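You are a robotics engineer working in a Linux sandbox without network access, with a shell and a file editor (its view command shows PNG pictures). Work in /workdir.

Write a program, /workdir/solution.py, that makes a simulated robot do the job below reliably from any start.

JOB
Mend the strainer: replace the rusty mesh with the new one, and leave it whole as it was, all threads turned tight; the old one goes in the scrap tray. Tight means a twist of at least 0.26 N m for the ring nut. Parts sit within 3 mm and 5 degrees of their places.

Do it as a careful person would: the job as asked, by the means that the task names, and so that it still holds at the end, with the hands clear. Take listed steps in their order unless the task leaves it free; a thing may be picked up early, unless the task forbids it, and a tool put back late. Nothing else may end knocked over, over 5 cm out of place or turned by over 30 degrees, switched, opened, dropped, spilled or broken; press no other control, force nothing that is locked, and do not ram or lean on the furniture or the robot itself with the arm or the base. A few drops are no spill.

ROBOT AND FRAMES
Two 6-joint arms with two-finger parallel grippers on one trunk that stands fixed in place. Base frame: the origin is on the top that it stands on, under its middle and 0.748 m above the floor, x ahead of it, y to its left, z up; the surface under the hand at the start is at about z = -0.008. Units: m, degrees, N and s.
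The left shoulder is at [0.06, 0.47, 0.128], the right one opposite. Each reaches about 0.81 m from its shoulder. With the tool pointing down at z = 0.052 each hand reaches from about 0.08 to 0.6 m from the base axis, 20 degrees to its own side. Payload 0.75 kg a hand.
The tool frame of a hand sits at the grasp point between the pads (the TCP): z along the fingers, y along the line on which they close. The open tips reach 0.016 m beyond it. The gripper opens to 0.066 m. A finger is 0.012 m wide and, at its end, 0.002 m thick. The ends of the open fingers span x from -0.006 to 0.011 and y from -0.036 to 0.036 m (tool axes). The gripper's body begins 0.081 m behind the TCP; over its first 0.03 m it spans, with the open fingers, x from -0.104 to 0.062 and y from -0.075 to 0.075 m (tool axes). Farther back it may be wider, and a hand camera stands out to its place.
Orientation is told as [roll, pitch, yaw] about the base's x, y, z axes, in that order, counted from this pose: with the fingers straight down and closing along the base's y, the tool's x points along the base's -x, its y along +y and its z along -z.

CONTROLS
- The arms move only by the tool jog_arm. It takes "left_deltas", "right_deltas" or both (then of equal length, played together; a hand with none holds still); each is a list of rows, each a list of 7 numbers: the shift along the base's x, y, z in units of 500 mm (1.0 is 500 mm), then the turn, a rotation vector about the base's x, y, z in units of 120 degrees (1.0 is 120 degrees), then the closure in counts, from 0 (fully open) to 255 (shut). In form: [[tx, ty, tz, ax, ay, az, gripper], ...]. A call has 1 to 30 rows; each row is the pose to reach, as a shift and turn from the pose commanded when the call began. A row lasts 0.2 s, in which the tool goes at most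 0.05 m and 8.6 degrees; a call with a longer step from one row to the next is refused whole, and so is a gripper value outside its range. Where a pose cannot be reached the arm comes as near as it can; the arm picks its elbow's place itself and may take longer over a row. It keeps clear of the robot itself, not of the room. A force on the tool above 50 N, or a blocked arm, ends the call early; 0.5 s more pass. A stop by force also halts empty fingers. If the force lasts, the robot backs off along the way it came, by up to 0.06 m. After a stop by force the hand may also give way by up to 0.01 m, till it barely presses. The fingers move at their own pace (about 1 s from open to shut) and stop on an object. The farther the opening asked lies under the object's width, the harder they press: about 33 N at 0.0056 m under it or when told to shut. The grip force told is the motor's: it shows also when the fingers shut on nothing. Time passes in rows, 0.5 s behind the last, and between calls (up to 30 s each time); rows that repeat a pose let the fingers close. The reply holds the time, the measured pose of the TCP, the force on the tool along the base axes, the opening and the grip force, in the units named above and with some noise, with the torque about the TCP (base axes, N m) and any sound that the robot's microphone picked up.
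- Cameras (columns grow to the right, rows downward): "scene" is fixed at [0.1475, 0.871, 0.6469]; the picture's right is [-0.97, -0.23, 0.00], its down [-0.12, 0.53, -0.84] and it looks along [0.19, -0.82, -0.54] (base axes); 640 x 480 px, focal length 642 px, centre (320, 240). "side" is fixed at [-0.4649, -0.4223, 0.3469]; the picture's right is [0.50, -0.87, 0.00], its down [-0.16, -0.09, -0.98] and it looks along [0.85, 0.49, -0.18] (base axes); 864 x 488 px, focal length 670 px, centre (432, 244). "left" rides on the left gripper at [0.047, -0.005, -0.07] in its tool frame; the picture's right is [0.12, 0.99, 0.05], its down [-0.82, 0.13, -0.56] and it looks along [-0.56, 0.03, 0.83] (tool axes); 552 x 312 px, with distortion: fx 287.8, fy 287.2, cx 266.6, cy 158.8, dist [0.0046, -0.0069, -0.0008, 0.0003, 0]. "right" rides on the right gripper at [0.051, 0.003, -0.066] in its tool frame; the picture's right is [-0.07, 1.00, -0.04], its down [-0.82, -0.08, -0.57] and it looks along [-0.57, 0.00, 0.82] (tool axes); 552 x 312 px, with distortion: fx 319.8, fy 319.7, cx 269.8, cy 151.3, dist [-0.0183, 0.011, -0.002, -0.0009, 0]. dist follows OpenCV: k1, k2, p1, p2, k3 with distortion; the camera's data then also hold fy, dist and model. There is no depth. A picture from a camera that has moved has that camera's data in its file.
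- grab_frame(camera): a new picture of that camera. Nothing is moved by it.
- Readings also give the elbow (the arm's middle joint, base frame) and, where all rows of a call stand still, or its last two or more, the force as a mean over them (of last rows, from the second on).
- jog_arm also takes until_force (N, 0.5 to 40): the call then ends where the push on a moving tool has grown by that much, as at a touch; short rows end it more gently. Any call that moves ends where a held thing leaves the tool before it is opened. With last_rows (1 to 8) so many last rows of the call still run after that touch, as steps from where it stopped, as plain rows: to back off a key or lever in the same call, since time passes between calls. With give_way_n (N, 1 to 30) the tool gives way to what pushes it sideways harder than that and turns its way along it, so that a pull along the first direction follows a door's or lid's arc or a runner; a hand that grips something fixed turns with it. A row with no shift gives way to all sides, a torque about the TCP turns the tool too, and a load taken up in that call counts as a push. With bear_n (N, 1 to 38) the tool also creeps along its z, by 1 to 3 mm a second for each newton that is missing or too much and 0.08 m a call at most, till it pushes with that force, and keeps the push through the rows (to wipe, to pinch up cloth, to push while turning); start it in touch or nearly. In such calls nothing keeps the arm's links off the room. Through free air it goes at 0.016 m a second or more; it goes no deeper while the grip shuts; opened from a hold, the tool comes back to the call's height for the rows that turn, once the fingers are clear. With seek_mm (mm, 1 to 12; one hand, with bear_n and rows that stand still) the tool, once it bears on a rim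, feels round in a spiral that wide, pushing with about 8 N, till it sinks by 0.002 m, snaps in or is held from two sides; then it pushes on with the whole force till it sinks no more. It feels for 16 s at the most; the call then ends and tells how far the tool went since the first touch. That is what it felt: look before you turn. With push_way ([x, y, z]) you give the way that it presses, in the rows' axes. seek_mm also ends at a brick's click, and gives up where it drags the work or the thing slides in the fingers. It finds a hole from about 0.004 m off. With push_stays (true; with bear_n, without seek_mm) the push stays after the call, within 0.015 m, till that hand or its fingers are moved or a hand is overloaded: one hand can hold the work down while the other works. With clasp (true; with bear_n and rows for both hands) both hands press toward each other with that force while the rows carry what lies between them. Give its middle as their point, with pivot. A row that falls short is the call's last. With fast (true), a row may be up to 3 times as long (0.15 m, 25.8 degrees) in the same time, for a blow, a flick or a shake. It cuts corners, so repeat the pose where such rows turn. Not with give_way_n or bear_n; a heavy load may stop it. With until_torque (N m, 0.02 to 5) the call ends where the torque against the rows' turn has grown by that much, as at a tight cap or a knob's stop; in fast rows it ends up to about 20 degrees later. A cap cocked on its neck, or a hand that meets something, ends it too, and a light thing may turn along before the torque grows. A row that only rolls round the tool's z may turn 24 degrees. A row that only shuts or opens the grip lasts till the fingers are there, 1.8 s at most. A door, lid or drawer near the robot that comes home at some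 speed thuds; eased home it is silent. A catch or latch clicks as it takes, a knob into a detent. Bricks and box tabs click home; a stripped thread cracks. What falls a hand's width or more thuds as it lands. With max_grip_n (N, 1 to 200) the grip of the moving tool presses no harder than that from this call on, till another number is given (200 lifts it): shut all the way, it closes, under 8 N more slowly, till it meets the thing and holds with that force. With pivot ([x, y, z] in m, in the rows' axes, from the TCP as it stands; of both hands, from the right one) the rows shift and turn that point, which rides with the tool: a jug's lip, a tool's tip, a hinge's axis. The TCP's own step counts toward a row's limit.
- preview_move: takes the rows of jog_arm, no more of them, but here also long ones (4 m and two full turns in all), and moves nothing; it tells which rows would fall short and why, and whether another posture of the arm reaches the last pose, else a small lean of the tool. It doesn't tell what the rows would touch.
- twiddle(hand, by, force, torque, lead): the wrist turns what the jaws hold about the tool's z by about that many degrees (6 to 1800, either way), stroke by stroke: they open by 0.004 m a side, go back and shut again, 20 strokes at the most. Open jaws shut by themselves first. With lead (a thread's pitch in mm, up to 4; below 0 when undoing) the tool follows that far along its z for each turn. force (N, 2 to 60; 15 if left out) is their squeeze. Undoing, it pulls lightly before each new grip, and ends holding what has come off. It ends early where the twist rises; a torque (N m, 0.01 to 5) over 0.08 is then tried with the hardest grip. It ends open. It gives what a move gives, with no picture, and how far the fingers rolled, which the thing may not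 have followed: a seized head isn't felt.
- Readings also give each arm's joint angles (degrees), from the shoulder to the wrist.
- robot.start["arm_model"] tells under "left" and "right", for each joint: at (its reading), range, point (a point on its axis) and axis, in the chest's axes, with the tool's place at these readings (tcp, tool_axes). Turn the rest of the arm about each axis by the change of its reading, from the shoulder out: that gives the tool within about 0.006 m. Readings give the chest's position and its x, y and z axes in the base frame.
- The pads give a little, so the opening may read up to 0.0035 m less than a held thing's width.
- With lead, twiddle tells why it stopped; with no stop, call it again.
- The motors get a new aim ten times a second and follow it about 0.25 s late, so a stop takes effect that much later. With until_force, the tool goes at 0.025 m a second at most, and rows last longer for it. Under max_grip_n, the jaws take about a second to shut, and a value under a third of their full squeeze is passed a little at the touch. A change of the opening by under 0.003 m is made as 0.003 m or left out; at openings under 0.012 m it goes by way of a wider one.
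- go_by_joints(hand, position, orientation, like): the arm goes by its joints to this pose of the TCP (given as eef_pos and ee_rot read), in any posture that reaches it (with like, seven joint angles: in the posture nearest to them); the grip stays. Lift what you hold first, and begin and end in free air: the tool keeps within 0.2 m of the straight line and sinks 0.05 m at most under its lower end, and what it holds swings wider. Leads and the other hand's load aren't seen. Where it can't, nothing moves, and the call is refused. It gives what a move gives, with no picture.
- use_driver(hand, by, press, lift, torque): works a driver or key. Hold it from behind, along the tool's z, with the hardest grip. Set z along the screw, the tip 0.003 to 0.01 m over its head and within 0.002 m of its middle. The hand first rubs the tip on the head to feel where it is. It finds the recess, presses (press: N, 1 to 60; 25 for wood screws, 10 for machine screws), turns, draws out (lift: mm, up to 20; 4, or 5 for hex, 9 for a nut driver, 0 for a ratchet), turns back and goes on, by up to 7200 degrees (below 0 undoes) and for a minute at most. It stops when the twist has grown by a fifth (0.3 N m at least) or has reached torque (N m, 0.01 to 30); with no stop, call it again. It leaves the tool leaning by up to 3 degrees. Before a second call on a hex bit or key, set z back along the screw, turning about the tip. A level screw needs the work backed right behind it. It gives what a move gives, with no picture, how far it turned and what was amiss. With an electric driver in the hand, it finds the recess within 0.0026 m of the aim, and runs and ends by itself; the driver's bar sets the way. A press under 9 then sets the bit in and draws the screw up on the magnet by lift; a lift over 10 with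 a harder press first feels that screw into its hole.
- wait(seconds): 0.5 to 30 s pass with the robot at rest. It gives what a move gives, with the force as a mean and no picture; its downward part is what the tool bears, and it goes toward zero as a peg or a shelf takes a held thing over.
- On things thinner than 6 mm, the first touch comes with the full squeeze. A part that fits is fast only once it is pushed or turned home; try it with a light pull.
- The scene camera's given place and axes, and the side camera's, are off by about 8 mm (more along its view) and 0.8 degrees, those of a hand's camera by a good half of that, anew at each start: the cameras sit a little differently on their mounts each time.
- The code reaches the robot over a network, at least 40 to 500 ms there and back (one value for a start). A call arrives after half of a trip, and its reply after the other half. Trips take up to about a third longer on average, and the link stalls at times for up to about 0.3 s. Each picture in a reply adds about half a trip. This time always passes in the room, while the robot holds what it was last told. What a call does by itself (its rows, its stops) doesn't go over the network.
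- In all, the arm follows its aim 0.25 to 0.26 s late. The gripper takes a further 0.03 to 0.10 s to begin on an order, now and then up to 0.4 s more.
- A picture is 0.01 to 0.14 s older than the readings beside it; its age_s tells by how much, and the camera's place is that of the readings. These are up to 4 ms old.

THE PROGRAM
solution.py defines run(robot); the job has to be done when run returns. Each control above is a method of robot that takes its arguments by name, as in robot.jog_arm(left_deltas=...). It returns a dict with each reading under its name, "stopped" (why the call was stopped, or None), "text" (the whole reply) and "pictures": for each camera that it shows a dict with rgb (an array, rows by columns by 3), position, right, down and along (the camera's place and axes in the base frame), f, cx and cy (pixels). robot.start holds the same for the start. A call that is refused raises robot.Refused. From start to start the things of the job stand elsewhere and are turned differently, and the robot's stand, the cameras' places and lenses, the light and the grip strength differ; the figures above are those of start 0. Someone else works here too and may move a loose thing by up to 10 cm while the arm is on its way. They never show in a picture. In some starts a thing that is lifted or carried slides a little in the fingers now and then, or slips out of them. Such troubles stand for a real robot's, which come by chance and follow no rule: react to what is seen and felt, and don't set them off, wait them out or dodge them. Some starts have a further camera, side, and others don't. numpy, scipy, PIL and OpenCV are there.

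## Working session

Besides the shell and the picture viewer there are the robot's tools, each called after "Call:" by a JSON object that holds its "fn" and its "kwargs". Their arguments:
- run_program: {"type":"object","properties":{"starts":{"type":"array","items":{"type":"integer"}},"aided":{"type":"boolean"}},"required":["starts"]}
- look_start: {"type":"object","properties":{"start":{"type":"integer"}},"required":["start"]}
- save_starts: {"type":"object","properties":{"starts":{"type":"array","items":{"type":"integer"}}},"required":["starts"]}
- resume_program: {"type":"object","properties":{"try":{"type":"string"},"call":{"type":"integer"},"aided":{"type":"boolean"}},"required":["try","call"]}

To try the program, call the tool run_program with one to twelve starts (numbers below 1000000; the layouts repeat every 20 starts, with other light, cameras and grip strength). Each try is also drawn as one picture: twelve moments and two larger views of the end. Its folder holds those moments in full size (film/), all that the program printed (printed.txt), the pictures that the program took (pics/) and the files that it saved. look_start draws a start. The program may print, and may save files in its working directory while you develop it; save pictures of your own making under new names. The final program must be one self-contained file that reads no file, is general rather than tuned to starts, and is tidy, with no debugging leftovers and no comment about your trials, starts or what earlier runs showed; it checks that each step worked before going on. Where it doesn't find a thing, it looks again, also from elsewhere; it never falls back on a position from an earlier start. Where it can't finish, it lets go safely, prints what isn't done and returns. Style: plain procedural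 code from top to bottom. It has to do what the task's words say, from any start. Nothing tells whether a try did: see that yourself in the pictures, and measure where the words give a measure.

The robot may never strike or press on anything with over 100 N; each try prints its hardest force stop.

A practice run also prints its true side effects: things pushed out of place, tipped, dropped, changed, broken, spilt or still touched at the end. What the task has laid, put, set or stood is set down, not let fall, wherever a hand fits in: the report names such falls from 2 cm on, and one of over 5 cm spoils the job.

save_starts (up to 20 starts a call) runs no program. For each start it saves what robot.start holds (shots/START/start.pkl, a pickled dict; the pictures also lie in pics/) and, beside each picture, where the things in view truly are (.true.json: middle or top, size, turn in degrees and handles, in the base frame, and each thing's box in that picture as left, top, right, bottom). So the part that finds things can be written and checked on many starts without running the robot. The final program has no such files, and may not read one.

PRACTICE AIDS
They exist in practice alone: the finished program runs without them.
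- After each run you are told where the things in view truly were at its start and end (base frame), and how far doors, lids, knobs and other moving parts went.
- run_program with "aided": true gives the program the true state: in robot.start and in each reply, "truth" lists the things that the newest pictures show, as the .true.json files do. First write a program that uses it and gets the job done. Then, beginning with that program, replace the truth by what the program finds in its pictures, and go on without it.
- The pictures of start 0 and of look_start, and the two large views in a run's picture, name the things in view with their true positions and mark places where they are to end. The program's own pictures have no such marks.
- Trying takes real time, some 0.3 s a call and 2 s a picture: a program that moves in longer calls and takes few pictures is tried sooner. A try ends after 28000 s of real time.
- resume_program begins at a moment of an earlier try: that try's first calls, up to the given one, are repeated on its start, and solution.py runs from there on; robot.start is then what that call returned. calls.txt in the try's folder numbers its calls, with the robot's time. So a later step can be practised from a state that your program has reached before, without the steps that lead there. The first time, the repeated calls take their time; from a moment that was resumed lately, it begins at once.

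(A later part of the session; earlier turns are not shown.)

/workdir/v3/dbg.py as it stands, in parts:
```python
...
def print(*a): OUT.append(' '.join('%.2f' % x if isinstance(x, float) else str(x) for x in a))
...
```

```bash
cd /workdir && cat ga.py ga3.py xp/seat5.py xp/seat6.py v3/dbg.py v3/pre.py
```

```text
exec(open('/workdir/v3/pre.py').read())
np.set_printoptions(precision=2)
def arc(view,image,centre,radius,span,reach,sign=0,free=False):
    x=view.tool[:,0]*[1,1,0]; y=view.tool[:,1]*[1,1,0]
    A=np.radians(np.arange(-span,span+.1,2)); D=np.c_[np.cos(A),np.sin(A)]; dr=np.arange(-reach,reach+.01,.05)
    uv=pixels_of(view,centre+(radius+dr)[None,:,None]*(D@[x,y])[:,None]).astype(np.float32)
    p=cv2.GaussianBlur(cv2.remap(image,uv[...,0],uv[...,1],cv2.INTER_CUBIC,borderMode=cv2.BORDER_REPLICATE),(0,0),sigmaX=6,sigmaY=1)
    g=np.gradient(p,axis=1)/.05
    g=np.linalg.norm(g,axis=2) if g.ndim>2 else np.maximum(g*sign,0)
    g=g*lookup(~view.hidden,uv[:,len(dr)//2])[:,None]
    g=g/(g.max(1,keepdims=True)+5)
    G=np.mgrid[-1.5:1.51:.1,-1.5:1.51:.1].reshape(2,-1).T*reach/2.4
    sc=g[np.arange(len(A)),np.clip(np.round((G@D.T+reach)/.05).astype(int),0,len(dr)-1)].mean(1); e=G[sc.argmax()]
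    if free: D=np.c_[D,np.ones(len(D))]; e=np.r_[e,0]
    for _ in range(4):
        m=np.where(abs(dr-(D@e)[:,None])<.5,g,0); i=m.argmax(1); r=dr[i]; w=m.max(1)/(1+((r-D@e)/.15)**2)
        e=np.linalg.lstsq(D*w[:,None]**.5,r*w**.5,rcond=None)[0]
    return e,sc.max(),centre+e[:2]@[x,y]
def gauge_bowl(l,r=15.9,z=60):
    v=restore(l); h=l['hand']; rgb=v.picture['rgb'].astype(np.float32)
    f=track(v,{'ring':-10},S.head[h]+(S.stack['ring']+10)*UP,np.eye(3),(1.5,1.5,1,.1,.1,.01))
    top=f.origin+9.2*UP
    eo,so,co=arc(v,rgb,top,28.4,100,1.2,free=True); eb,sb,cb=arc(v,rgb,top,20.6,70,1.2)
    blue=rgb[...,2]-.45*rgb[...,0]
    ei,si,ci=arc(v,blue,top+(z-66.4)*UP,r,64,2.4,1)
    ef=arc(v,blue,ci,r,64,1.2,1,True)[0]
    return eo,eb,ei,ef,np.array([so,sb,si]),v
if __name__=='__main__':
  for s in range(5):
    L=load('040:%d'%s)
    b=[i for i,l in enumerate(L) if 'grip_ring/swivel' in l['tag']]
    for i in b[:5]: print(s,i,*gauge_bowl(L[i])[:5])
exec(open('/workdir/ga.py').read().split("if __name__")[0])
import re
for run in sys.argv[1:]:
    L=load(run); d=glob.glob('runs/'+run.replace(':','_start'))[0]; print('==',run)
    ok=[any(float(x.split(':')[1])>.4 for x in t.split() if ':' in x) for t in open(d+'/out.txt') if t.startswith('  test')]; j=-1; s=''
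    E=lambda l: '%.2f,%.2f'%tuple(gauge_bowl(l)[2])
    for i,l in enumerate(L):
        if l['hand']!=l['state'].get('worker'): continue
        if 'test/grip_ring/swivel' in l['tag']:
            j+=1; print(re.sub(r'\b0\.','.',s+' => '+E(l)),ok[j]); s=''
        elif 38<l['width']<41:
            v=restore(l); y=(v.tool.T@(l['fits'][-1]['origin']-v.tcp))[1]
            s+='w%.0f %s>%s(%.2f) '%(wrist(l['hand']),E(L[i-1]),E(l),y)

def tr(tag):
    look(S.worker); g=lambda n: TRUTH[n]; h=g('strainer head'); a=wrap(g('ring nut')['yaw']-h['yaw'])
    print(tag, 'L',len(LOG)-1,'ring', a, 'head', h['yaw'], np.round((np.array(g('strainer bowl')['centre'])-h['centre'])*1000))
    return a
def test(hand,palm,a):
    grip_ring(hand,30,palm+3.6); bear(hand,10); rec=[]
    if a>40: a+=turn_ring(hand,24-a,10,10)
    n=0
    while a>-30 and n<10 and twist(hand)<.5:
        a+=turn_ring(hand,-2,15,12); n+=twist(hand)>.17
        if twist(hand)>.15: rec.append('%.0f:%.2f'%(a,twist(hand)))
    rec.append('|')
    while a<15:
        a+=turn_ring(hand,3,15,12)
        if twist(hand)<-.15: rec.append('%.0f:%.2f'%(a,twist(hand)))
    a+=turn_ring(hand,100-a,10,8)
    leave_ring(hand); print('  test',*rec); return a
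def open_up():
    hand=S.worker; rnd=np.random.default_rng(int(S.head[hand][0]))
    palm=straddle(hand); a=test(hand,palm,0)
    for w in (-150,-60,60,150): grip_ring(hand,w,palm+3.6); leave_ring(hand)
    print('middles',*S.middles)
    for i in range(6):
        R=swivel(hand,rnd.uniform(-90,90),palm+16); settle(hand,np.r_[(S.head[hand]+rnd.choice([-2,2])*R[:,1])[:2],palm+12],R); grip(hand,39); grip(hand,WIDE)
        tr('off'); centre_bowl(hand,palm); a=test(hand,palm,a)
    print('middles',*S.middles)
    raise SystemError

def obs(tag):
    look('right'); LOG[-1]['note']=tag
def ro(hand,note):
    o=ring_offset(hand); LOG[-1]['note']=note; return o
def test(hand,palm,a):
    grip_ring(hand,W[0]+20,palm+3.6); bear(hand,10); rec=[]
    if a>40: a+=turn_ring(hand,36-a,10,10)
    n=0
    while a>-20 and n<12 and twist(hand)<.5:
        a+=turn_ring(hand,-2,15,12); n+=twist(hand)>.17
        if twist(hand)>.12: rec.append('%.0f:%.2f'%(a,twist(hand)))
    ok=twist(hand)>.2
    while a<15: a+=turn_ring(hand,3,15,12)
    a+=turn_ring(hand,80-a,10,8)
    leave_ring(hand); print('  test',*rec); obs('ok' if ok else 'bad'); g=lambda n: TRUTH[n]['yaw']; return wrap(g('ring nut')-g('strainer head'))
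W=[0]
def pinch(hand,palm,angle,width,tag):
    middle=np.median(S.middles)
    R = swivel(hand, angle, palm + 16)
    settle(hand, np.r_[(S.head[hand] - 3 * R[:, 0])[:2], palm + 10], R, 0.6, 1)
    grip(hand,46); rest(hand); obs('pre'+tag); rec=[]
    for _ in range(10):
        a0=ro(hand,'s0'); S.reply=S.robot.wait(seconds=1.5)
        along, across = ro(hand,'s1')[:2] - [0, middle]
        rec.append('%.2f>%.2f'%(a0[1]-middle,across))
        if abs(across) > 0.12:
            roll(hand, np.clip(-bearing([max(along, 2), across]), -15, 15), 1)
            continue
        grip(hand,width); across=ro(hand,'held'+tag)[1]-middle; obs('held'+tag); w=opening(hand)
        grip(hand,46); rec.append('[w%.1f %.2f] %.2f'%(w,across,ro(hand,'after')[1]-middle)); obs('after'+tag)
        if abs(across)<.2: break
    grip(hand,WIDE); print('  pinch',tag,*rec)
def open_up():
    hand=S.worker; take_turn(hand); find_head(hand); rnd=np.random.default_rng(int(S.head[hand][0]))
    facing=turn_onto(-UP,np.array([0,1.,0]))@DOWN; p=S.head['right']+[-50,-150,110]
    glide('right',p+[0,-60,100],facing); glide('right',p+[0,-40,0],facing); glide('right',p,facing); rest('right'); obs('virgin')
    palm=straddle(hand); v=look('right'); b=bearing(S.head['right']-v.eye); print('bearing',b)
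    W[0]=wrist(hand)+wrap(b-180-yaw_of(tool_axes(hand))); print('W',W[0]); swivel(hand,W[0],palm+16); obs('virgin'); a=test(hand,palm,0)
    for w in (-120,-50,50,120): grip_ring(hand,w,palm+3.6); leave_ring(hand); obs('gripped')
    B=W[0]-90*np.sign(W[0])
    for i in range(6):
        R=swivel(hand,W[0]+rnd.uniform(-45,45),palm+16); settle(hand,np.r_[(S.head[hand]+rnd.choice([-2,2])*R[:,1])[:2],palm+12],R); grip(hand,39); grip(hand,WIDE); obs('off')
        for angle,tag in [(W[0],'X'),(B,'Y')][::1 if i%2 else -1]: pinch(hand,palm,angle,[39,39.3,39.6][i//2],tag)
        a=test(hand,palm,a)
    raise SystemError


import pickle, copy, sys, zlib, base64, traceback
np.set_printoptions(suppress=True, precision=1, linewidth=200)
LOG, MOVES, STEPS, TRUTH, CALLS = [], [], [], {}, [0]
def _who():
    f, o = sys._getframe(2), []
    while f and f.f_code.co_name not in ('attempt', 'run'):
        if not f.f_code.co_name.startswith(('_', '<')): o.append(f.f_code.co_name)
        f = f.f_back
    return '/'.join(o[::-1])
def _state(): return copy.deepcopy({k: x for k, x in vars(S).items() if k not in ('robot', 'reply')})
def _reply(): return {k: x for k, x in S.reply.items() if k not in ('pictures', 'truth', 'arm_model')}
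def _truth(r):
    for t in r.get('truth') or []: TRUTH[t['name']] = dict(t, t=r.get('t'))
def look(hand):
    r = S.robot.grab_frame(camera=hand); _truth(r)
    v = make_view(hand, r['pictures'][hand], opening(hand))
    pic = dict(v.picture); pic['rgb'] = cv2.imencode('.jpg', pic['rgb'], [cv2.IMWRITE_JPEG_QUALITY, 97, cv2.IMWRITE_JPEG_SAMPLING_FACTOR, cv2.IMWRITE_JPEG_SAMPLING_FACTOR_444])[1]
    LOG.append(dict(hand=hand, picture=pic, width=opening(hand), truth=r.get('truth'), reply=_reply(), tag=_who(), state=_state(), fits=[], move=len(MOVES)))
    v.log = LOG[-1]
    return v
_track = track
def track(view, stack, origin, axes, spread, pivot=0.0):
    f = _track(view, stack, origin, axes, spread, pivot)
    if hasattr(view, 'log'): view.log['fits'].append(dict(by=_who().split('/')[-1], stack=dict(stack), guess=origin, origin=f.origin, axes=f.axes, score=f.score, seen=f.seen, eye=view.eye, cam=view.axes))
    return f
_play = play
def play(hand, poses):
    q0, l0, a0 = read_joints(hand), lead(hand), S.aim[hand][0]
    try: _play(hand, poses)
    finally:
        MOVES.append(dict(hand=hand, q0=q0, l0=l0, q1=read_joints(hand), l1=lead(hand), n=len(poses), t=S.reply['t'], F=S.reply[hand + '_contact_force'], T=S.reply[hand + '_ft_torque'], tw=twist(hand), by=_who(), w=opening(hand), heard=S.reply.get('heard'), stopped=S.reply['stopped'], p=place(hand), R=tool_axes(hand), head=S.head.get(hand), aim=S.aim[hand][0], foot=held_pose(hand)[0] if S.held[hand] else None))
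        if S.reply['stopped'] or S.reply.get('heard'): print('   !!', S.reply['t'], hand, _who(), S.reply['stopped'], S.reply.get('heard'))
_attempt = attempt
def attempt(step, *arguments):
    STEPS.append(dict(state=_state(), reply=_reply(), look=len(LOG), move=len(MOVES), name=step.__name__, args=arguments))
    if RESUME and len(STEPS) <= RESUME[0]: return
    if len(STEPS) > STOP: raise SystemError('stop')
    print('#%d' % (len(STEPS) - 1), step.__name__, *arguments[:2], 't', S.reply['t'], 'L', len(LOG), 'M', len(MOVES))
    return _attempt(step, *arguments)
_begin = begin
def begin(robot):
    if RESUME: vars(S).update(pickle.loads(zlib.decompress(base64.b64decode(RESUME[1])))); S.robot = robot
    else: _begin(robot)
_run = run
_print = print
OUT = []
def print(*a): OUT.append(' '.join('%.2f' % x if isinstance(x, float) else str(x) for x in a))
def run(robot):
    try: _run(robot)
    except Exception: OUT.append('END ' + (traceback.format_exc()[-500:] if sys.exc_info()[0] is not SystemError else ""))
    finally:
        for n, x in (('log', LOG), ('moves', MOVES), ('steps', STEPS)): pickle.dump(x, open(n + '.pkl', 'wb'))
        open('out.txt', 'w').write('\n'.join(OUT) + '\n')
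        _print('\n'.join(o[:300] for o in OUT if o.startswith(('Trouble', 'END', 'Not done'))), 'steps', len(STEPS), 't', S.reply['t'], 'L', len(LOG), 'M', len(MOVES))
import sys,glob,json,pickle,copy,os
sys.path.insert(0,'/workdir')
for _f in sorted(glob.glob('/workdir/v3/[a-z]_*.py')): exec(compile(open(_f).read(),_f,'exec'))
from mont import mont
np.set_printoptions(suppress=True,linewidth=200,precision=1)
def load(run,what='log'): return pickle.load(open(glob.glob('/workdir/runs/%s/%s.pkl'%(run.replace(':','_start'),what))[0],'rb'))
def picture(l):
    p=dict(l['picture'])
    if p['rgb'].ndim<3: p['rgb']=cv2.imdecode(p['rgb'],1)
    return p
def restore(l):
    vars(S).update(copy.deepcopy(l['state'])); S.reply=l['reply']; return make_view(l['hand'],picture(l),l['width'])
def big(rgb,s): return cv2.resize(rgb,None,fx=s,fy=s,interpolation=cv2.INTER_CUBIC)
def draw(im,uv,col,s,r=1):
    for u in np.reshape(uv,(-1,2)):
        if np.isfinite(u).all() and abs(u).max()<3000: cv2.circle(im,tuple(np.round(((u+.5)*s-.5)*8).astype(int)),int(8*r),col,-1,cv2.LINE_AA,3)
def label(im,t,y=14): cv2.putText(im,str(t),(3,y),0,.45,(255,0,255),1,cv2.LINE_AA); return im
def shown(l,s=1,fits=True):
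    v=restore(l); im=big(v.picture['rgb'],s); best={}
    for f in l.get('fits',[]) if fits else []:
        k=tuple(f['stack'])
        if k not in best or f['score']>best[k]['score']: best[k]=f
    for j,(f,c) in enumerate(zip(best.values(),((0,255,0),(0,255,255),(255,255,0),(255,0,0)))):
        v.eye,v.axes=f['eye'],f['cam']; draw(im,outline(v,f['stack'],f['origin'],f['axes'])[1],c,s,.8); label(im,'%s %.2f'%('+'.join(f['stack']),f['score']),30+14*j)
    return im
```

```bash
cd /workdir && cat v3/d_room.py v3/e_find.py
```

```text
# ---------------------------------------------------------------- getting about

# The hand as boxes in the tool's axes: x from and to, half width beyond the half opening or in all, height over the TCP.
FINGER_BOXES = [(-12, 14, 12, -16), (-22, 20, 28, 5), (-30, 24, 38, 35)]
BODY_BOXES = [(25, 66, 25, 58), (-35, 35, 75, 81), (-104, 62, 40, 81), (-50, 50, 50, 150)]

# The robot's mast, which leans back, and its foot as upright cylinders (place, radius, top).
MAST = [(np.array([x, 0.0, 0.0]), 25, 1000) for x in (0, -30, -60)]
MAST_FOOT = (np.zeros(3), 52, 100)


def floor(hand):
    return S.head[hand][2] if hand in S.head else 0.0


def obstacles(hand, but=()):
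    """What is known to stand about, as upright cylinders (place, radius, top)."""
    found = [MAST_FOOT]
    found += [(p, PARTS[name].radius, p[2] + PARTS[name].height) for name, p in S.loose.items() if name not in but]
    if S.tray is not None and "tray" not in but:
        found.append((S.tray, 70, S.tray[2] + 18))
    if S.head and "head" not in but:
        seer = hand if hand in S.head else next(iter(S.head))
        head, pipe = S.head[seer], about_z(S.heading[seer])[:, 0]
        top = max(foot + z for name, foot in S.stack.items() for _, _, z in SHAPES[name]["solids"])
        found += [(head, 29, head[2] + top), *[(head + side * 48 * pipe, 20, head[2] + 42) for side in (-1, 1)]]
    return found


def clearance(p, R, gape, others):
    """The least gap between the hand and these obstacles."""
    boxes = [(x0, x1, half + gape / 2, z) for x0, x1, half, z in FINGER_BOXES] + BODY_BOXES
    points = np.vstack([np.mgrid[x0:x1:9j, -half:half:9j, -z:-z:1j].reshape(3, -1).T for x0, x1, half, z in boxes]) @ R.T + p
    return min(np.maximum(np.linalg.norm((points - spot)[:, :2], axis=1) - radius, points[:, 2] - top).min()
               for spot, radius, top in others + MAST)


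def stance(hand, p, gape, tilt=0.0, but=()):
    """The tool axes that leave the hand most room at this place."""
    others = obstacles(hand, but)

    def merit(offset):
        yaw = outward(hand, p) + offset
        short = max(0, stretch(hand, p + 35 * UP, posture(yaw, tilt)) - WRIST_REACH + 10)
        return min(clearance(p, posture(yaw, tilt), gape, others), 25) - 5 * short - abs(offset) / 30

    return posture(outward(hand, p) + max(range(-105, 106, 15), key=merit), tilt)


def tilt_for(hand, p):
    """The least tilt at which the hand reaches this place."""
    for tilt in range(0, 46, 2):
        if stretch(hand, p, as_read(hand, p, posture(outward(hand, p), tilt))) < WRIST_REACH - 12:
            return tilt
    raise Trouble("the %s hand does not reach that far" % hand)


def drawn_in(hand, p, R):
    """This place, or the nearest one toward the shoulder that the hand reaches."""
    way = about_z(outward(hand, p))[:, 0]
    while stretch(hand, p, as_read(hand, p, R)) > WRIST_REACH - 5:
        p = p - 3 * way
    return p


def held_pose(hand):
    p, R = place(hand), tool_axes(hand)
    return p + R @ S.held[hand].origin, R @ S.held[hand].axes


def hull(stack, origin, axes):
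    """Points round the ends of a placed stack's solids."""
    rims = [rim(radius, foot + z, 16)[0] for name, foot in stack.items() for radius, *ends in SHAPES[name]["solids"] for z in ends]
    return np.vstack(rims) @ axes.T + origin


def safe_height(hand, a, b):
    """The height at which the hand and its load pass over all that stands between two places."""
    hang, held = 16.0, S.held[hand]
    if held:
        hang = max(hang, place(hand)[2] - hull(held.stack, *held_pose(hand))[:, 2].min())
    height, way = floor(hand) + PARTS["new mesh"].height + hang, (b - a)[:2]
    for spot, radius, top in obstacles(hand):
        gap = norm((spot - a)[:2] - way * np.clip((spot - a)[:2] @ way / max(way @ way, 1e-6), 0, 1)) - radius
        if gap < 135:
            height = max(height, top + hang if gap < 70 else top - 55)
    return height + 16


def travel(hand, p, R):
    """Go to a pose over the top of everything."""
    p0, R0 = place(hand), tool_axes(hand)
    swing = wrap(yaw_of(R) - outward(hand, p)) - wrap(yaw_of(R0) - outward(hand, p0)) + outward(hand, p) - outward(hand, p0)
    if norm((p - p0)[:2]) > 15 or abs(swing) > 20:
        height = safe_height(hand, p0, p)
        a, b = [drawn_in(hand, np.r_[q[:2], max(height, q[2])], Q) for q, Q in ((p0, R0), (p, R))]
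        if a[2] > p0[2] + 4:
            glide(hand, a, R0, 15)
        if abs(swing) > 150:
            between = posture(yaw_of(R0) + swing / 2)
            glide(hand, drawn_in(hand, (a + b) / 2, between), between)
        glide(hand, b, R)
        if norm(b - p) < 1:
            return
    glide(hand, p, R, 15)


def withdraw(hand):
    """Move the hand out of the other's way."""
    p = shoulder(hand) * [1, 0.7, 0] + [150, 0, 240]
    travel(hand, p, posture(outward(hand, p)))


def take_turn(hand):
    """Give this hand the work place to itself."""
    for other in S.at_work - {hand}:
        withdraw(other)
    S.at_work = {hand}


# ---------------------------------------------------------------- finding things

SEEN, SURE = 0.2, 0.27


def lose(hand):
    """Note that the held part has left the fingers; over the head, it has sunk onto that."""
    held, S.held[hand] = S.held[hand], None
    S.last_seen[held.name] = np.r_[place(hand)[:2], floor(hand)]
    if norm((place(hand) - S.head[hand])[:2]) < 10:
        set_stage(PARTS[held.name].stage)


def watch(hand):
    """Take a picture; if the hand holds a part, note how that now sits and leave it out of the view."""
    view, held = look(hand), S.held[hand]
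    if held:
        if opening(hand) < 5:
            raise Trouble("the %s has left the fingers" % held.name)
        guess = view.tcp + view.tool @ held.origin, view.tool @ held.axes
        pivot = -held.origin @ held.axes[:, 2]
        near, far = [track(view, held.stack, *guess, spread, pivot) for spread in ((1, 0.7, 1, 0.7, 1.5, 0.01), (4, 1, 5, 2, 9, 0.01))]
        fit = far if far.score > near.score + 0.04 else near
        held.origin, held.axes = view.tool.T @ (fit.origin - view.tcp), view.tool.T @ fit.axes
        shadow = np.zeros(view.hidden.shape, np.uint8)
        cv2.fillConvexPoly(shadow, cv2.convexHull(pixels_of(view, hull(held.stack, fit.origin, fit.axes)).astype(np.int32)), 1)
        view.hidden |= cv2.dilate(shadow, np.ones((9, 9))) > 0
    return view


def gaze(hand, spot, height, yaw=None):
    """Look at a spot from at least this far above it, past the fingers and what they hold."""
    yaw = outward(hand, spot) if yaw is None else yaw
    for _ in range(3):
        back, side = 0.4 * height - 20, 0.56 * (height + 68) if S.held[hand] else 0
        p = max((spot + about_z(yaw) @ [-back, way * side, height] for way in (-1, 1)),
                key=lambda q: min(norm(q[:2]), 200) - stretch(hand, q) / 4)
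        p[:2] *= max(1, 155 / norm(p[:2]))
        p = drawn_in(hand, p, posture(yaw))
        p[2] = max(p[2], safe_height(hand, p, p))
        height = p[2] - spot[2]
    travel(hand, drawn_in(hand, p, posture(yaw)), posture(yaw))
    return watch(hand)


def in_work_area(hand, spot):
    return -40 < spot[0] < (S.head[hand][0] + 190 if hand in S.head else 400) and abs(spot[1]) < 380


def search(hand, near, height, detect, what):
    """Look at a place, then from higher up all round it, until a picture shows the thing."""
    spots = spots_round(near, ((0, 1), (100, 5), (190, 8)), outward(hand, near) + 180)
    for spot, above in [(near, height)] + [(spot, 235 - near[2]) for spot in spots if in_work_area(hand, spot)]:
        found = detect(gaze(hand, spot, above))
        if found is not None:
            return found
    raise Trouble("the %s is nowhere to be seen" % what)


def close_fits(view, stack, places, spread, pivot):
    """Close fits at the best of the scanned places, where the picture bears them out."""
    places = sorted(places, key=lambda entry: -entry[0])[:10]
    fits = [track(view, stack, origin, axes, spread, pivot) for _, origin, axes in places]
    return [fit for fit in fits if fit.score > SEEN]


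def colour_share(view, name, fit):
    """How much of a placed part has the part's colour."""
    kind = PARTS[name]
    points = np.vstack([rim(radius, z, 12)[0] for radius, z in kind.patch])
    pixels = pixels_of(view, points @ fit.axes.T + fit.origin)
    return lookup(coloured(view, kind.colour), pixels).sum() / max(lookup(~view.hidden, pixels).sum(), 6)


def detect_part(view, name, near, reach):
    """A loose part near a place, standing or, if it is a mesh, lying."""
    kind, ground = PARTS[name], np.r_[near[:2], floor(view.hand)]
    places = scan(view, kind.stack, ground, np.eye(3), reach)
    fits = close_fits(view, kind.stack, places, (2, 2, 3, 1, 1, 0.01), kind.height / 2)
    if kind.shape == "mesh":
        poses = [about_z(yaw) @ turn([0, 90, 0]) for yaw in range(0, 180, 10)]
        places = [entry for axes in poses for entry in scan(view, kind.stack, ground + 8 * UP - 27 * axes[:, 2], axes, reach)]
        fits += [fit for fit in close_fits(view, kind.stack, places, (4, 2, 2, 4, 1, 0.01), kind.height / 2) if fit.weakest > 0.09]
    return clearest(fit for fit in fits if fit.seen > 0.7 and colour_share(view, name, fit) > 0.35
                    and in_work_area(view.hand, fit.origin) and all(norm((middle_of(name, fit) - p)[:2]) > 20 for p in S.mirages))


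def middle_of(name, fit):
    return fit.origin + fit.axes[:, 2] * PARTS[name].height / 2


def find_part(hand, name):
    """Search for a loose part and make sure of it from close by."""
    S.loose.pop(name, None)
    S.mirages = []

    def detect(view):
        near = S.last_seen.get(name, view.tcp)
        fit = detect_part(view, name, near, 45) or detect_part(view, name, spots_at(view, [270, 110], floor(hand))[0], view.eye[2])
        if fit and view.tcp[2] - floor(hand) > PARTS[name].height + 100:
            middle = middle_of(name, fit)
            fit = detect_part(gaze(hand, middle, 100), name, middle, 45)
            S.mirages += [] if fit else [middle]
        return fit

    known = name in S.last_seen
    near = S.last_seen[name] if known else S.head[hand] + [-55, -70, 0]
    fit = search(hand, near, PARTS[name].height + 70 if known else 235, detect, name)
    S.loose[name] = S.last_seen[name] = np.r_[middle_of(name, fit)[:2], floor(hand)]
    return fit


def follow(view, name, fit):
    """Refresh the pose of a loose part from a picture in which it should be about where it was."""
    kind = PARTS[name]
    spread = (2, 2, 0.5 if name == "plug" else 2.5, 0.5, 0.5, 0.01) if fit.axes[2, 2] > 0.5 else (2.5, 2, 2, 3, 0.5, 0.01)
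    fits = close_fits(view, kind.stack, scan(view, kind.stack, fit.origin, fit.axes, 20), spread, kind.height / 2)
    if not fits:
        raise Trouble("the %s is not where it was" % name)
    return clearest(fits)


def note_head(view, fit):
    """Take over the head's place and, as the head stands upright, the lean of the hand."""
    hand, level = view.hand, turn_onto(fit.axes[:, 2], UP)
    swing = about_z(outward(hand, view.tcp))
    S.lean[hand] = swing.T @ level @ swing @ S.lean[hand]
    S.head[hand] = view.tcp + level @ (fit.origin - view.tcp)
    S.heading[hand] = bearing(fit.axes[:, 0])
    view.tool, view.axes, view.eye = level @ view.tool, level @ view.axes, view.tcp + level @ (view.eye - view.tcp)


def fit_head(view, spread):
    """The head about where it was; it may have slid and turned a little."""
    head, heading = S.head[view.hand], S.heading[view.hand]
    fit = track(view, S.stack, head, about_z(heading), spread, 60)
    if fit.score < SURE:
        rough = best(track(view, S.stack, head, about_z(heading + angle), (8, 8, *spread[2:5], 5), 60) for angle in range(-36, 37, 12))
        fit = best([fit, track(view, S.stack, rough.origin, rough.axes, spread, 60)])
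    return fit


def sight_head(view, spread=(2.5, 2.5, 1.5, 0.3, 0.3, 2.5)):
    """Refresh the head's place, unless the hand's load hides it."""
    seen = judge(view, S.stack, S.head[view.hand], about_z(S.heading[view.hand])).seen
    if seen > 0.11:
        fit = fit_head(view, spread)
        if fit.score > min(SEEN, seen):
            note_head(view, fit)
        elif seen > 0.25:
            raise Trouble("the strainer is not where it was")


def detect_head(view):
    """The strainer anywhere in a picture: by its knob, or else by its round parts."""
    hand = view.hand
    if S.stage == WHOLE:
        _, _, sizes, middles = cv2.connectedComponentsWithStats(coloured(view, "red").astype(np.uint8))
        spots = spots_at(view, middles, floor(hand) + 146)
        areas = sizes[:, 4] * (((spots - view.eye) @ view.axes[:, 2]) / view.picture["f"]) ** 2
        feet, pivot, spread = spots[(areas > 800) & (areas < 4000) & (sizes[:, 4] > 400)] - 146 * UP, 146, (8, 8, 8, 3, 3, 5)
    else:
        round_parts = {name: foot for name, foot in S.stack.items() if name != "head"}
        places = sorted(scan(view, round_parts, S.head[hand], np.eye(3), 160), key=lambda entry: -entry[0])
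        feet, pivot, spread = [origin for _, origin, _ in places[:3]], 60, (3, 3, 4, 1.5, 1.5, 5)
    fits = [track(view, S.stack, foot, about_z(heading), spread, pivot) for foot in feet[:4] for heading in range(-180, 0, 15)]
    fits = close_fits(view, S.stack, [(fit.score, fit.origin, fit.axes) for fit in fits], (3, 3, 3, 1, 1, 2), pivot)
    return best(fit for fit in fits if fit.seen > (0.3 if S.held[hand] else 0.6))


def find_head(hand, yaw=None):
    """Get a good look at the strainer, searching for it if need be."""
    def detect(view):
        fit = detect_head(view)
        if fit:
            note_head(view, fit)
        return fit

    for _ in range(3):
        if hand in S.head:
            view = gaze(hand, S.head[hand] + 60 * UP, 150 if S.stage == WHOLE else 115, yaw)
            fit = fit_head(view, (6, 6, 5, 1.3, 1.3, 5))
            if fit.score > SEEN + 0.03 and fit.seen > 0.25:
                note_head(view, fit)
                sight_head(view)
                return view
        near = S.head.get(hand, next(iter(S.head.values()), np.array([210.0, 30, 0])))
        search(hand, near + 60 * UP, 180, detect, "strainer")
    raise Trouble("the strainer cannot be made out")


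def square_up(hand):
    """Find how far the hand is truly rolled from its reading, by how the head shifts as the hand moves aside."""
    p, R, head = place(hand), tool_axes(hand), S.head[hand]
    aside = max((p + 75 * way * R[:, 1] for way in (-1, 1)), key=lambda q: norm(q[:2]))
    glide(hand, drawn_in(hand, aside, R), R)
    sight_head(watch(hand), (5, 5, 2, 0.1, 0.1, 2))
    step = place(hand) - p
    error = wrap(bearing(step) - bearing(step + head - S.head[hand]))
    print("skew", hand, error, step, S.head[hand] - head)  # DBG
    if abs(error) < 9:
        S.skew[hand] -= error
        S.heading[hand] += error
        S.head[hand] = p + about_z(error) @ (head - p)


def gauge(view, name):
    """How far above its seat and how aslant a part sits on the head; None if it is not there."""
    head, kind = S.head[view.hand], PARTS[name]
    shape = max(kind.stack, key=kind.stack.get)
    fit = track(view, {shape: 0}, head + SEATS[shape] * UP, np.eye(3), (0.3, 0.3, 3, 2.5, 2.5, 0.01), 8)
    fit.origin = fit.origin - kind.stack[shape] * fit.axes[:, 2]
    print("gauge", name, fit.score, colour_share(view, name, fit), fit.origin[2] - head[2] - SEATS[kind.shape], norm(turn_of(turn_onto(fit.axes[:, 2], UP))))  # DBG
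    if fit.score < SEEN or colour_share(view, name, fit) < 0.35:
        return None
    return fit.origin[2] - head[2] - SEATS[kind.shape], norm(turn_of(turn_onto(fit.axes[:, 2], UP)))


CELL, CELLS = 5.0, 141


def cells_round(middle):
    """The cells of a level map round a place."""
    steps = (np.arange(CELLS) - CELLS // 2) * CELL
    return middle + np.stack([*np.meshgrid(steps, steps, indexing="ij"), np.zeros((CELLS, CELLS))], -1)


def detect_tray(view):
    """The middle of the tray's floor: a yellow patch of its size with the board round it."""
    cells = cells_round(np.r_[view.tcp[:2], floor(view.hand) + 12])
    pixels = pixels_of(view, cells)
    yellow, board, seen = [lookup(mask, pixels).astype(np.float32) for mask in (coloured(view, "yellow"), coloured(view, "board"), ~view.hidden)]
    radius = np.hypot(*np.mgrid[-19:20, -19:20]) * CELL
    disc, border = radius < 58, (radius > 76) & (radius < 95)
    score = cv2.filter2D(2 * yellow - seen, -1, disc / disc.sum())
    score *= cv2.filter2D(board - 0.3 * seen - yellow, -1, border / border.sum()) > 0
    index = np.unravel_index(score.argmax(), score.shape)
    return cells[index] - 8 * UP if score[index] > 0.55 else None


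def find_tray(hand):
    near = S.head[hand] + [80, -170, 0] if S.tray is None else S.tray
    S.tray = search(hand, near, 220, detect_tray, "scrap tray")


def free_spot(hand, name, fetcher):
    """A bare place on the board, well away from the head, where this hand can put a part for that one to fetch."""
    head = S.head[hand]
    cells, free = cells_round(head), np.zeros((CELLS, CELLS), bool)
    p = np.r_[head[:2], max(head[2] + 210, safe_height(hand, head, head))]
    travel(hand, drawn_in(hand, p, DOWN), posture(outward(hand, head)))
    for angle in (0, 50, 100, 150):
        roll(hand, -np.sign(outward(hand, head)) * angle - wrist(hand))
        view = watch(hand)
        free |= lookup(cv2.medianBlur(coloured(view, "board").astype(np.uint8), 5), pixels_of(view, cells)) > 0
    roll(hand, -outward(hand, head) - wrist(hand))
    room = cv2.distanceTransform(free.astype(np.uint8), cv2.DIST_L2, 5) * CELL
    for spot, radius, _ in obstacles(hand):
        room = np.minimum(room, np.linalg.norm((cells - spot)[..., :2], axis=2) - radius)
    away, *reaches = [np.linalg.norm((cells - spot)[..., :2], axis=2) for spot in (head, shoulder(hand), shoulder(fetcher))]
    usable = (away > 95 + PARTS[name].radius) & (np.minimum(*reaches) > 260) & (np.maximum(*reaches) < 540)
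    merit = np.where(usable, np.minimum(room, 70) - away / 15 - np.abs(cells - head)[..., 0] / 20, -np.inf)
    index = np.unravel_index(merit.argmax(), merit.shape)
    if room[index] < PARTS[name].radius + 12:
        raise Trouble("there is no room to put the %s down" % name)
    return cells[index]
```

```bash
cd /workdir && cat v3/f_handle.py; cat tw.py
```

```text
# ---------------------------------------------------------------- handling parts

MEETING = np.array([200.0, 0.0, 265.0])


def upright(hand, spot, R):
    """The tool pose near these axes at which the held part stands on a spot; with none, the TCP is there."""
    held = S.held[hand]
    if not held:
        return spot, R
    R = turn_onto(R @ held.axes[:, 2], UP) @ R
    return spot - R @ held.origin, R


def seize(hand, name, origin, axes):
    """Shut the fingers on a part that has this pose."""
    kind = PARTS[name]
    p, R = place(hand), tool_axes(hand)
    if abs(grip(hand, 0) - kind.width) > 4:
        raise Trouble("the fingers missed the %s" % name)
    S.held[hand] = types.SimpleNamespace(name=name, stack=dict(kind.carried), origin=R.T @ (origin - p) * [1, 0, 1], axes=R.T @ axes)
    S.loose.pop(name, None)


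def release(hand):
    """Let the held part go and rise clear of it."""
    kind = PARTS[S.held[hand].name]
    ease(hand)
    p, R, top = place(hand), tool_axes(hand), hull(S.held[hand].stack, *held_pose(hand))[:, 2].max()
    S.held[hand] = None
    grip(hand, kind.gape)
    glide(hand, drawn_in(hand, np.r_[p[:2], top + 30], R), R, 10)


def close_in(hand, name, foot, R):
    """The last step before a grip: the plug's short handle is found by touching the disc under it."""
    if name == "plug":
        grip(hand, 20)
        if not feel(hand, foot + 18 * UP, R, 6):
            raise Trouble("the fingers did not meet the plug")


def take(hand, name, tilt=0.0):
    """Pick up a loose part."""
    kind = PARTS[name]
    fit = find_standing(hand, name)
    R = stance(hand, fit.origin + kind.hold * UP, kind.gape, tilt, but=[name])
    travel(hand, fit.origin + (kind.height + 35) * UP, R)
    for height, across in ((kind.height + 25, 2), (kind.height + 12, 1.2), (kind.hold, 0.8), (kind.hold, 1.2)):
        fit.axes = np.eye(3)
        fit = follow(watch(hand), name, fit)
        settle(hand, fit.origin + height * UP, R, across)
        if height > kind.height + 20:
            grip(hand, kind.gape)
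    close_in(hand, name, fit.origin, R)
    seize(hand, name, fit.origin, np.eye(3))
    watch(hand)
    glide(hand, place(hand) + 30 * UP, R, 10)
    watch(hand)


def take_lying(hand, name, fit):
    """Pick up a lying mesh by one end, from the board's side if there is room; the hand leans away from the mast."""
    kind, middle = PARTS[name], middle_of(name, fit)

    def axes_for(yaw):
        way = about_z(yaw)[:, 0]
        bank = -15 * np.sign(np.cross(way, middle)[2]) if norm(middle[:2]) < 150 else 0
        return turn(way * bank) @ posture(yaw, 35), way

    def merit(yaw):
        R, way = axes_for(yaw)
        room = min(clearance(middle - 17 * way + 10 * UP, R, kind.gape, obstacles(hand, [name])), 0)
        return room - max(0, abs(wrap(yaw - outward(hand, middle))) - 120) - 10 * np.sign(way @ (S.head[hand] - middle))

    yaw = max((bearing(fit.axes[:, 2]) + flip for flip in (0, 180)), key=merit)
    R, way = axes_for(yaw)
    travel(hand, middle - 30 * way - 85 * R[:, 2], R)
    grip(hand, kind.gape)
    for distance in (45, 20, 6):
        fit = follow(watch(hand), name, fit)
        R, way = axes_for(yaw + wrap(bearing(fit.axes[:, 2]) - yaw, 180))
        p = middle_of(name, fit) - 17 * way + 11 * np.cross(way, R[:, 1]) - distance * R[:, 2]
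        settle(hand, p, R, 1.5)
    fit = follow(watch(hand), name, fit)
    if not feel(hand, p - 18 * UP, R, 5):
        raise Trouble("the fingers did not get down to the %s" % name)
    ease(hand)
    seize(hand, name, middle_of(name, fit) + way * kind.height / 2, turn_onto(UP, -way))
    glide(hand, place(hand) - 60 * R[:, 2], R, 10)
    watch(hand)


def ready_place(hand):
    return MEETING + [35, 175 * SIDE[hand], 0]


def detect_offer(view, stack, origin, axes, reach):
    """The mesh that the other hand holds out, within this reach of a guess."""
    places = [entry for z in np.linspace(-0.5, 0.5, 5) * reach for entry in scan(view, stack, origin + z * axes[:, 2], axes, reach, axes[:, :2])]
    for spread in ((5, 5, 8, 4, 4, 0.01), (2, 2, 4, 2, 2, 0.01)):
        fits = close_fits(view, stack, places + [(1, origin, axes)], spread, 0)
        places = [(fit.score, fit.origin, fit.axes) for fit in fits]
    if not fits:
        raise Trouble("the %s hand does not see the mesh" % view.hand)
    return clearest(fits)


def reach_for_offer(hand, stack, origin, axes, facing):
    """Bring the open fingers round the free end of the mesh; they go on only where two looks agree."""
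    fit, depths = detect_offer(watch(hand), stack, origin, axes, 55), [-50, -25, -8, 4, 13]
    for _ in range(10):
        R = turn_onto(facing[:, 2], fit.axes[:, 2]) @ facing
        settle(hand, fit.origin + R @ [15 if depths[0] < -30 else 0, 0, depths[0]], R, 1.5, 1.5)
        before, fit = fit, detect_offer(watch(hand), stack, fit.origin, fit.axes, 30 if depths[0] < -20 else 8)
        print("apart", depths[0], fit.score, tool_axes(hand).T @ (fit.origin - place(hand)))  # DBG
        depths = depths[1:] if norm(fit.origin - before.origin) < 4 + abs(depths[0]) / 8 else depths
        if not depths:
            return fit
    raise Trouble("the %s hand does not get to the mesh" % hand)


def hand_over(giver, name):
    """One hand holds a mesh out sideways, by itself or by its plug; the other grips its free end and draws it away."""
    taker, held = OTHER[giver], S.held[giver]
    toward = np.array([0.0, SIDE[giver], 0.0])
    stack = {shape: foot - held.stack["mesh"] for shape, foot in held.stack.items()}
    offer = DOWN if "plug" in stack else posture(-90 * SIDE[giver], 35)
    offer, facing = turn_onto(offer @ held.axes[:, 2], toward) @ offer, turn_onto(-UP, toward) @ DOWN
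    grip(taker, WIDE)
    for hand in (giver, taker):
        travel(hand, ready_place(hand), DOWN)
    S.at_work = set(HANDS)
    try:
        glide(giver, MEETING - offer @ (held.origin + held.stack["mesh"] * held.axes[:, 2]), offer)
        glide(taker, MEETING - 85 * toward + 30 * facing[:, 0], facing)
        watch(giver)
        origin, axes = held_pose(giver)
        fit = reach_for_offer(taker, stack, origin + held.stack["mesh"] * axes[:, 2], axes, facing)
        seize(taker, name, fit.origin + PARTS[name].height * fit.axes[:, 2], fit.axes @ DOWN)
        if "plug" not in stack:
            S.held[giver] = None
            grip(giver, WIDE)
        glide(taker, place(taker) - 45 * fit.axes[:, 2], tool_axes(taker), 3)
        del held.stack["mesh"]
    finally:
        for hand in (taker, giver):
            glide(hand, ready_place(hand), DOWN)
    for hand in HANDS:
        watch(hand)


def find_standing(hand, name):
    """Find a loose part; a lying mesh is first passed to the other hand, which stands it up."""
    for _ in range(3):
        take_turn(hand)
        grip(hand, WIDE)
        fit, helper = find_part(hand, name), OTHER[hand]
        if fit.axes[2, 2] > 0.5:
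            return fit
        set_aside(helper, helper)
        take_turn(hand)
        take_lying(hand, name, fit)
        hand_over(hand, name)
        set_aside(helper, hand)
    raise Trouble("the %s does not stay upright" % name)


def set_aside(hand, fetcher):
    if S.held[hand]:
        take_turn(hand)
        put_down(hand, free_spot(hand, S.held[hand].name, fetcher))


def put_down(hand, spot):
    """Stand the held part on a spot."""
    name = S.held[hand].name
    kind = PARTS[name]
    R = stance(hand, spot + kind.hold * UP, kind.gape, but=["tray"] if name == "old mesh" else [])
    spot = spot - min(S.held[hand].stack.values()) * UP
    travel(hand, *upright(hand, spot + 35 * UP, R))
    watch(hand)
    glide(hand, *upright(hand, spot + 12 * UP, R), 10)
    if not feel(hand, *upright(hand, spot - 20 * UP, R), 6):
        raise Trouble("the %s found no footing" % name)
    S.loose[name] = S.last_seen[name] = held_pose(hand)[0]
    release(hand)


def head_stance(hand, height):
    """Tool axes for work on the head, with its pipes to either side of the picture where the reach allows."""
    p = S.head[hand] + height * UP
    tilt = tilt_for(hand, p)
    offset = wrap(S.heading[hand] + 90 - outward(hand, p), 180)
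    return posture(outward(hand, p) + (0 if tilt else offset), tilt)


def hover(hand, height, R, across=0.7):
    """Bring the held part's foot, or else the TCP, onto the head's axis at this height."""
    for _ in range(4):
        settle(hand, *upright(hand, S.head[hand] + height * UP, R), across)
        view = watch(hand)
        sight_head(view)
        miss = upright(hand, S.head[hand] + height * UP, R)[0] - place(hand)
        if norm(miss[:2]) < across + 0.2 and abs(miss[2]) < 2.5:
            break
    return view


def come_over(hand, height, R):
    travel(hand, *upright(hand, S.head[hand] + height * UP, R))
    sight_head(watch(hand), (5, 5, 4, 1, 1, 4))
    hover(hand, height, R, 1.5)


def lift_off(hand, name):
    """Draw the uppermost part off the head."""
    kind = PARTS[name]
    foot = S.stack[kind.shape]
    grip(hand, WIDE)
    find_head(hand)
    R = head_stance(hand, foot + kind.hold + kind.draw)
    come_over(hand, foot + kind.height + 28, R)
    grip(hand, kind.gape)
    hover(hand, foot + kind.hold, R, 0.9)
    close_in(hand, name, S.head[hand] + foot * UP, R)
    seize(hand, name, S.head[hand] + foot * UP, np.eye(3))
    p = place(hand)
    glide(hand, p + 12 * UP, R, 3)
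    for _ in range(6):
        if place(hand)[2] < p[2] + 8:
            nudge(hand, 3)
    view, rise = watch(hand), place(hand)[2] - p[2]
    fits = [track(view, {"head": 0}, S.head[hand] + z * UP, about_z(S.heading[hand]), (2, 2, 1.5, 1, 1, 3)) for z in (0, rise)]
    print("lift", name, rise, support(hand), *[x for fit in fits for x in (fit.score, fit.origin - S.head[hand])])  # DBG
    if rise < 8 or best(fits).origin[2] > S.head[hand][2] + 0.6 * rise:
        feel(hand, p - 3 * UP, R, 6)
        release(hand)
        raise Trouble("the %s does not come off" % name)
    set_stage(kind.stage - 1)
    glide(hand, p + kind.draw * UP, R, 6)


def pass_gate(hand, before, behind, slack, R):
    """Line the held part up at one height and lower it past another; where it catches, try a little to the side."""
    if held_pose(hand)[0][2] > S.head[hand][2] + before + 15:
        feel(hand, *upright(hand, S.head[hand] + (before + 4) * UP, R), 7, 5)
    for offset in spots_round(np.zeros(3), ((0, 1), (slack, 5), (1.9 * slack, 8))):
        hover(hand, before, R, 0.6)
        feel(hand, *upright(hand, S.head[hand] + offset + (behind - 1) * UP, R), 8)
        print("gate", S.held[hand].name, held_pose(hand)[0] - S.head[hand], behind)  # DBG
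        if held_pose(hand)[0][2] < S.head[hand][2] + behind:
            return
    raise Trouble("the %s does not go in" % S.held[hand].name)


def seat(hand, name):
    """Lower the held part onto the head and push it home."""
    kind = PARTS[name]
    home = SEATS[kind.shape]
    find_head(hand, yaw_of(head_stance(hand, home + kind.hold + kind.draw)))
    R = head_stance(hand, home + kind.hold + kind.draw)
    come_over(hand, home + kind.draw, R)
    for before, behind, slack in kind.gates:
        pass_gate(hand, home + before, home + behind, slack, R)
    feel(hand, *upright(hand, S.head[hand] + (home - 8) * UP, R), 8)
    feel(hand, place(hand) - 15 * UP, tool_axes(hand), kind.push)
    print("seat", name, held_pose(hand)[0] - S.head[hand])  # DBG
    set_stage(kind.stage)
    release(hand)
exec(open('/workdir/v3/pre.py').read())
rows=[]
for d in sorted(sum([glob.glob('/workdir/runs/%s_*'%r) for r in sys.argv[1].split(',')],[])):
    M=pickle.load(open(d+'/moves.pkl','rb')); tot=0; P=[]
    for m in M:
        if 50<m['w']<60 and m['by'].startswith('screw') and 'grip_ring' not in m['by']:
            tot+=(m['q1'][5]-m['q0'][5])
            if 'turn_ring' in m['by']: P.append((abs(tot),m['tw'],m['F'][2]))
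    if P: rows.append((d.split('/')[-1].replace('_start',':'),np.array(P)))
ims=[]
for n,P in rows:
    im=np.full((150,560,3),255,np.uint8); X=lambda a:int((a-980)*2.5); Y=lambda t:int(135-t*200)
    for a in (1080,1145): cv2.line(im,(X(a),0),(X(a),150),(200,200,200))
    for t in (0,.26): cv2.line(im,(0,Y(t)),(560,Y(t)),(200,200,200))
    cv2.polylines(im,[np.array([[X(a),Y(f/60)] for a,t,f in P])],False,(120,200,120))
    cv2.polylines(im,[np.array([[X(a),Y(t)] for a,t,f in P])],False,(0,0,0),1,cv2.LINE_AA); im[:,-1]=0; im[-1]=0
    ims.append(label(im,n))
mont(ims,3)
```

```bash
cd /workdir && ls runs | tail -40 | tr '\n' ' '; ls xp; ls runs/041_start0; for d in runs/035* runs/036* runs/037*; do echo == $d; grep -v '^grip\|^skew\|^#' $d/out.txt | cut -c1-420 | tail -8; done | head -120
```

```text
033_start1 033_start13 033_start17 033_start19 033_start2 033_start3 033_start32 033_start4 033_start9 034_start10013 034_start1005 034_start2006 034_start3007 034_start4008 034_start5010 034_start6011 034_start7014 034_start8015 034_start9002 036_start0 036_start3 036_start4 037_start0 037_start1 037_start3 037_start4 038_start0 038_start1 038_start3 039_start0 039_start1 039_start3 040_start0 040_start1 040_start2 040_start3 040_start4 041_start0 041_start1 041_start3 fine.py
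kon.py
noise.py
prev.py
seat1.py
seat2.py
seat3.py
seat4.py
seat5.py
seat6.py
tight1.py
tight2.py
calls.txt
film
film.png
log.pkl
moves.pkl
out.txt
pics
printed.txt
solution.py
steps.pkl
== runs/035*
== runs/036_start0
    return _attempt(step, *arguments)
  File "solution.py", line 1626, in attempt
    step(*arguments)
    ~~~~^^^^^^^^^^^^
  File "solution.py", line 1746, in open_up
    raise SystemError
SystemError

== runs/036_start3
    return _attempt(step, *arguments)
  File "solution.py", line 1626, in attempt
    step(*arguments)
    ~~~~^^^^^^^^^^^^
  File "solution.py", line 1746, in open_up
    raise SystemError
SystemError

== runs/036_start4
    return _attempt(step, *arguments)
  File "solution.py", line 1626, in attempt
    step(*arguments)
    ~~~~^^^^^^^^^^^^
  File "solution.py", line 1746, in open_up
    raise SystemError
SystemError

== runs/037_start0
    return _attempt(step, *arguments)
  File "solution.py", line 1626, in attempt
    step(*arguments)
    ~~~~^^^^^^^^^^^^
  File "solution.py", line 1752, in open_up
    raise SystemError
SystemError

== runs/037_start1
    return _attempt(step, *arguments)
  File "solution.py", line 1626, in attempt
    step(*arguments)
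    ~~~~^^^^^^^^^^^^
  File "solution.py", line 1752, in open_up
    raise SystemError
SystemError

== runs/037_start3
    return _attempt(step, *arguments)
  File "solution.py", line 1626, in attempt
    step(*arguments)
    ~~~~^^^^^^^^^^^^
  File "solution.py", line 1752, in open_up
    raise SystemError
SystemError

== runs/037_start4
    return _attempt(step, *arguments)
  File "solution.py", line 1626, in attempt
    step(*arguments)
    ~~~~^^^^^^^^^^^^
  File "solution.py", line 1752, in open_up
    raise SystemError
SystemError
grep: runs/035*/out.txt: No such file or directory
```

```bash
cd /workdir && python3 tw.py 033,034 && python3 -c "
from PIL import Image; print(Image.open('/tmp/m.png').size)"
```

```text
(1680, 1050)
```

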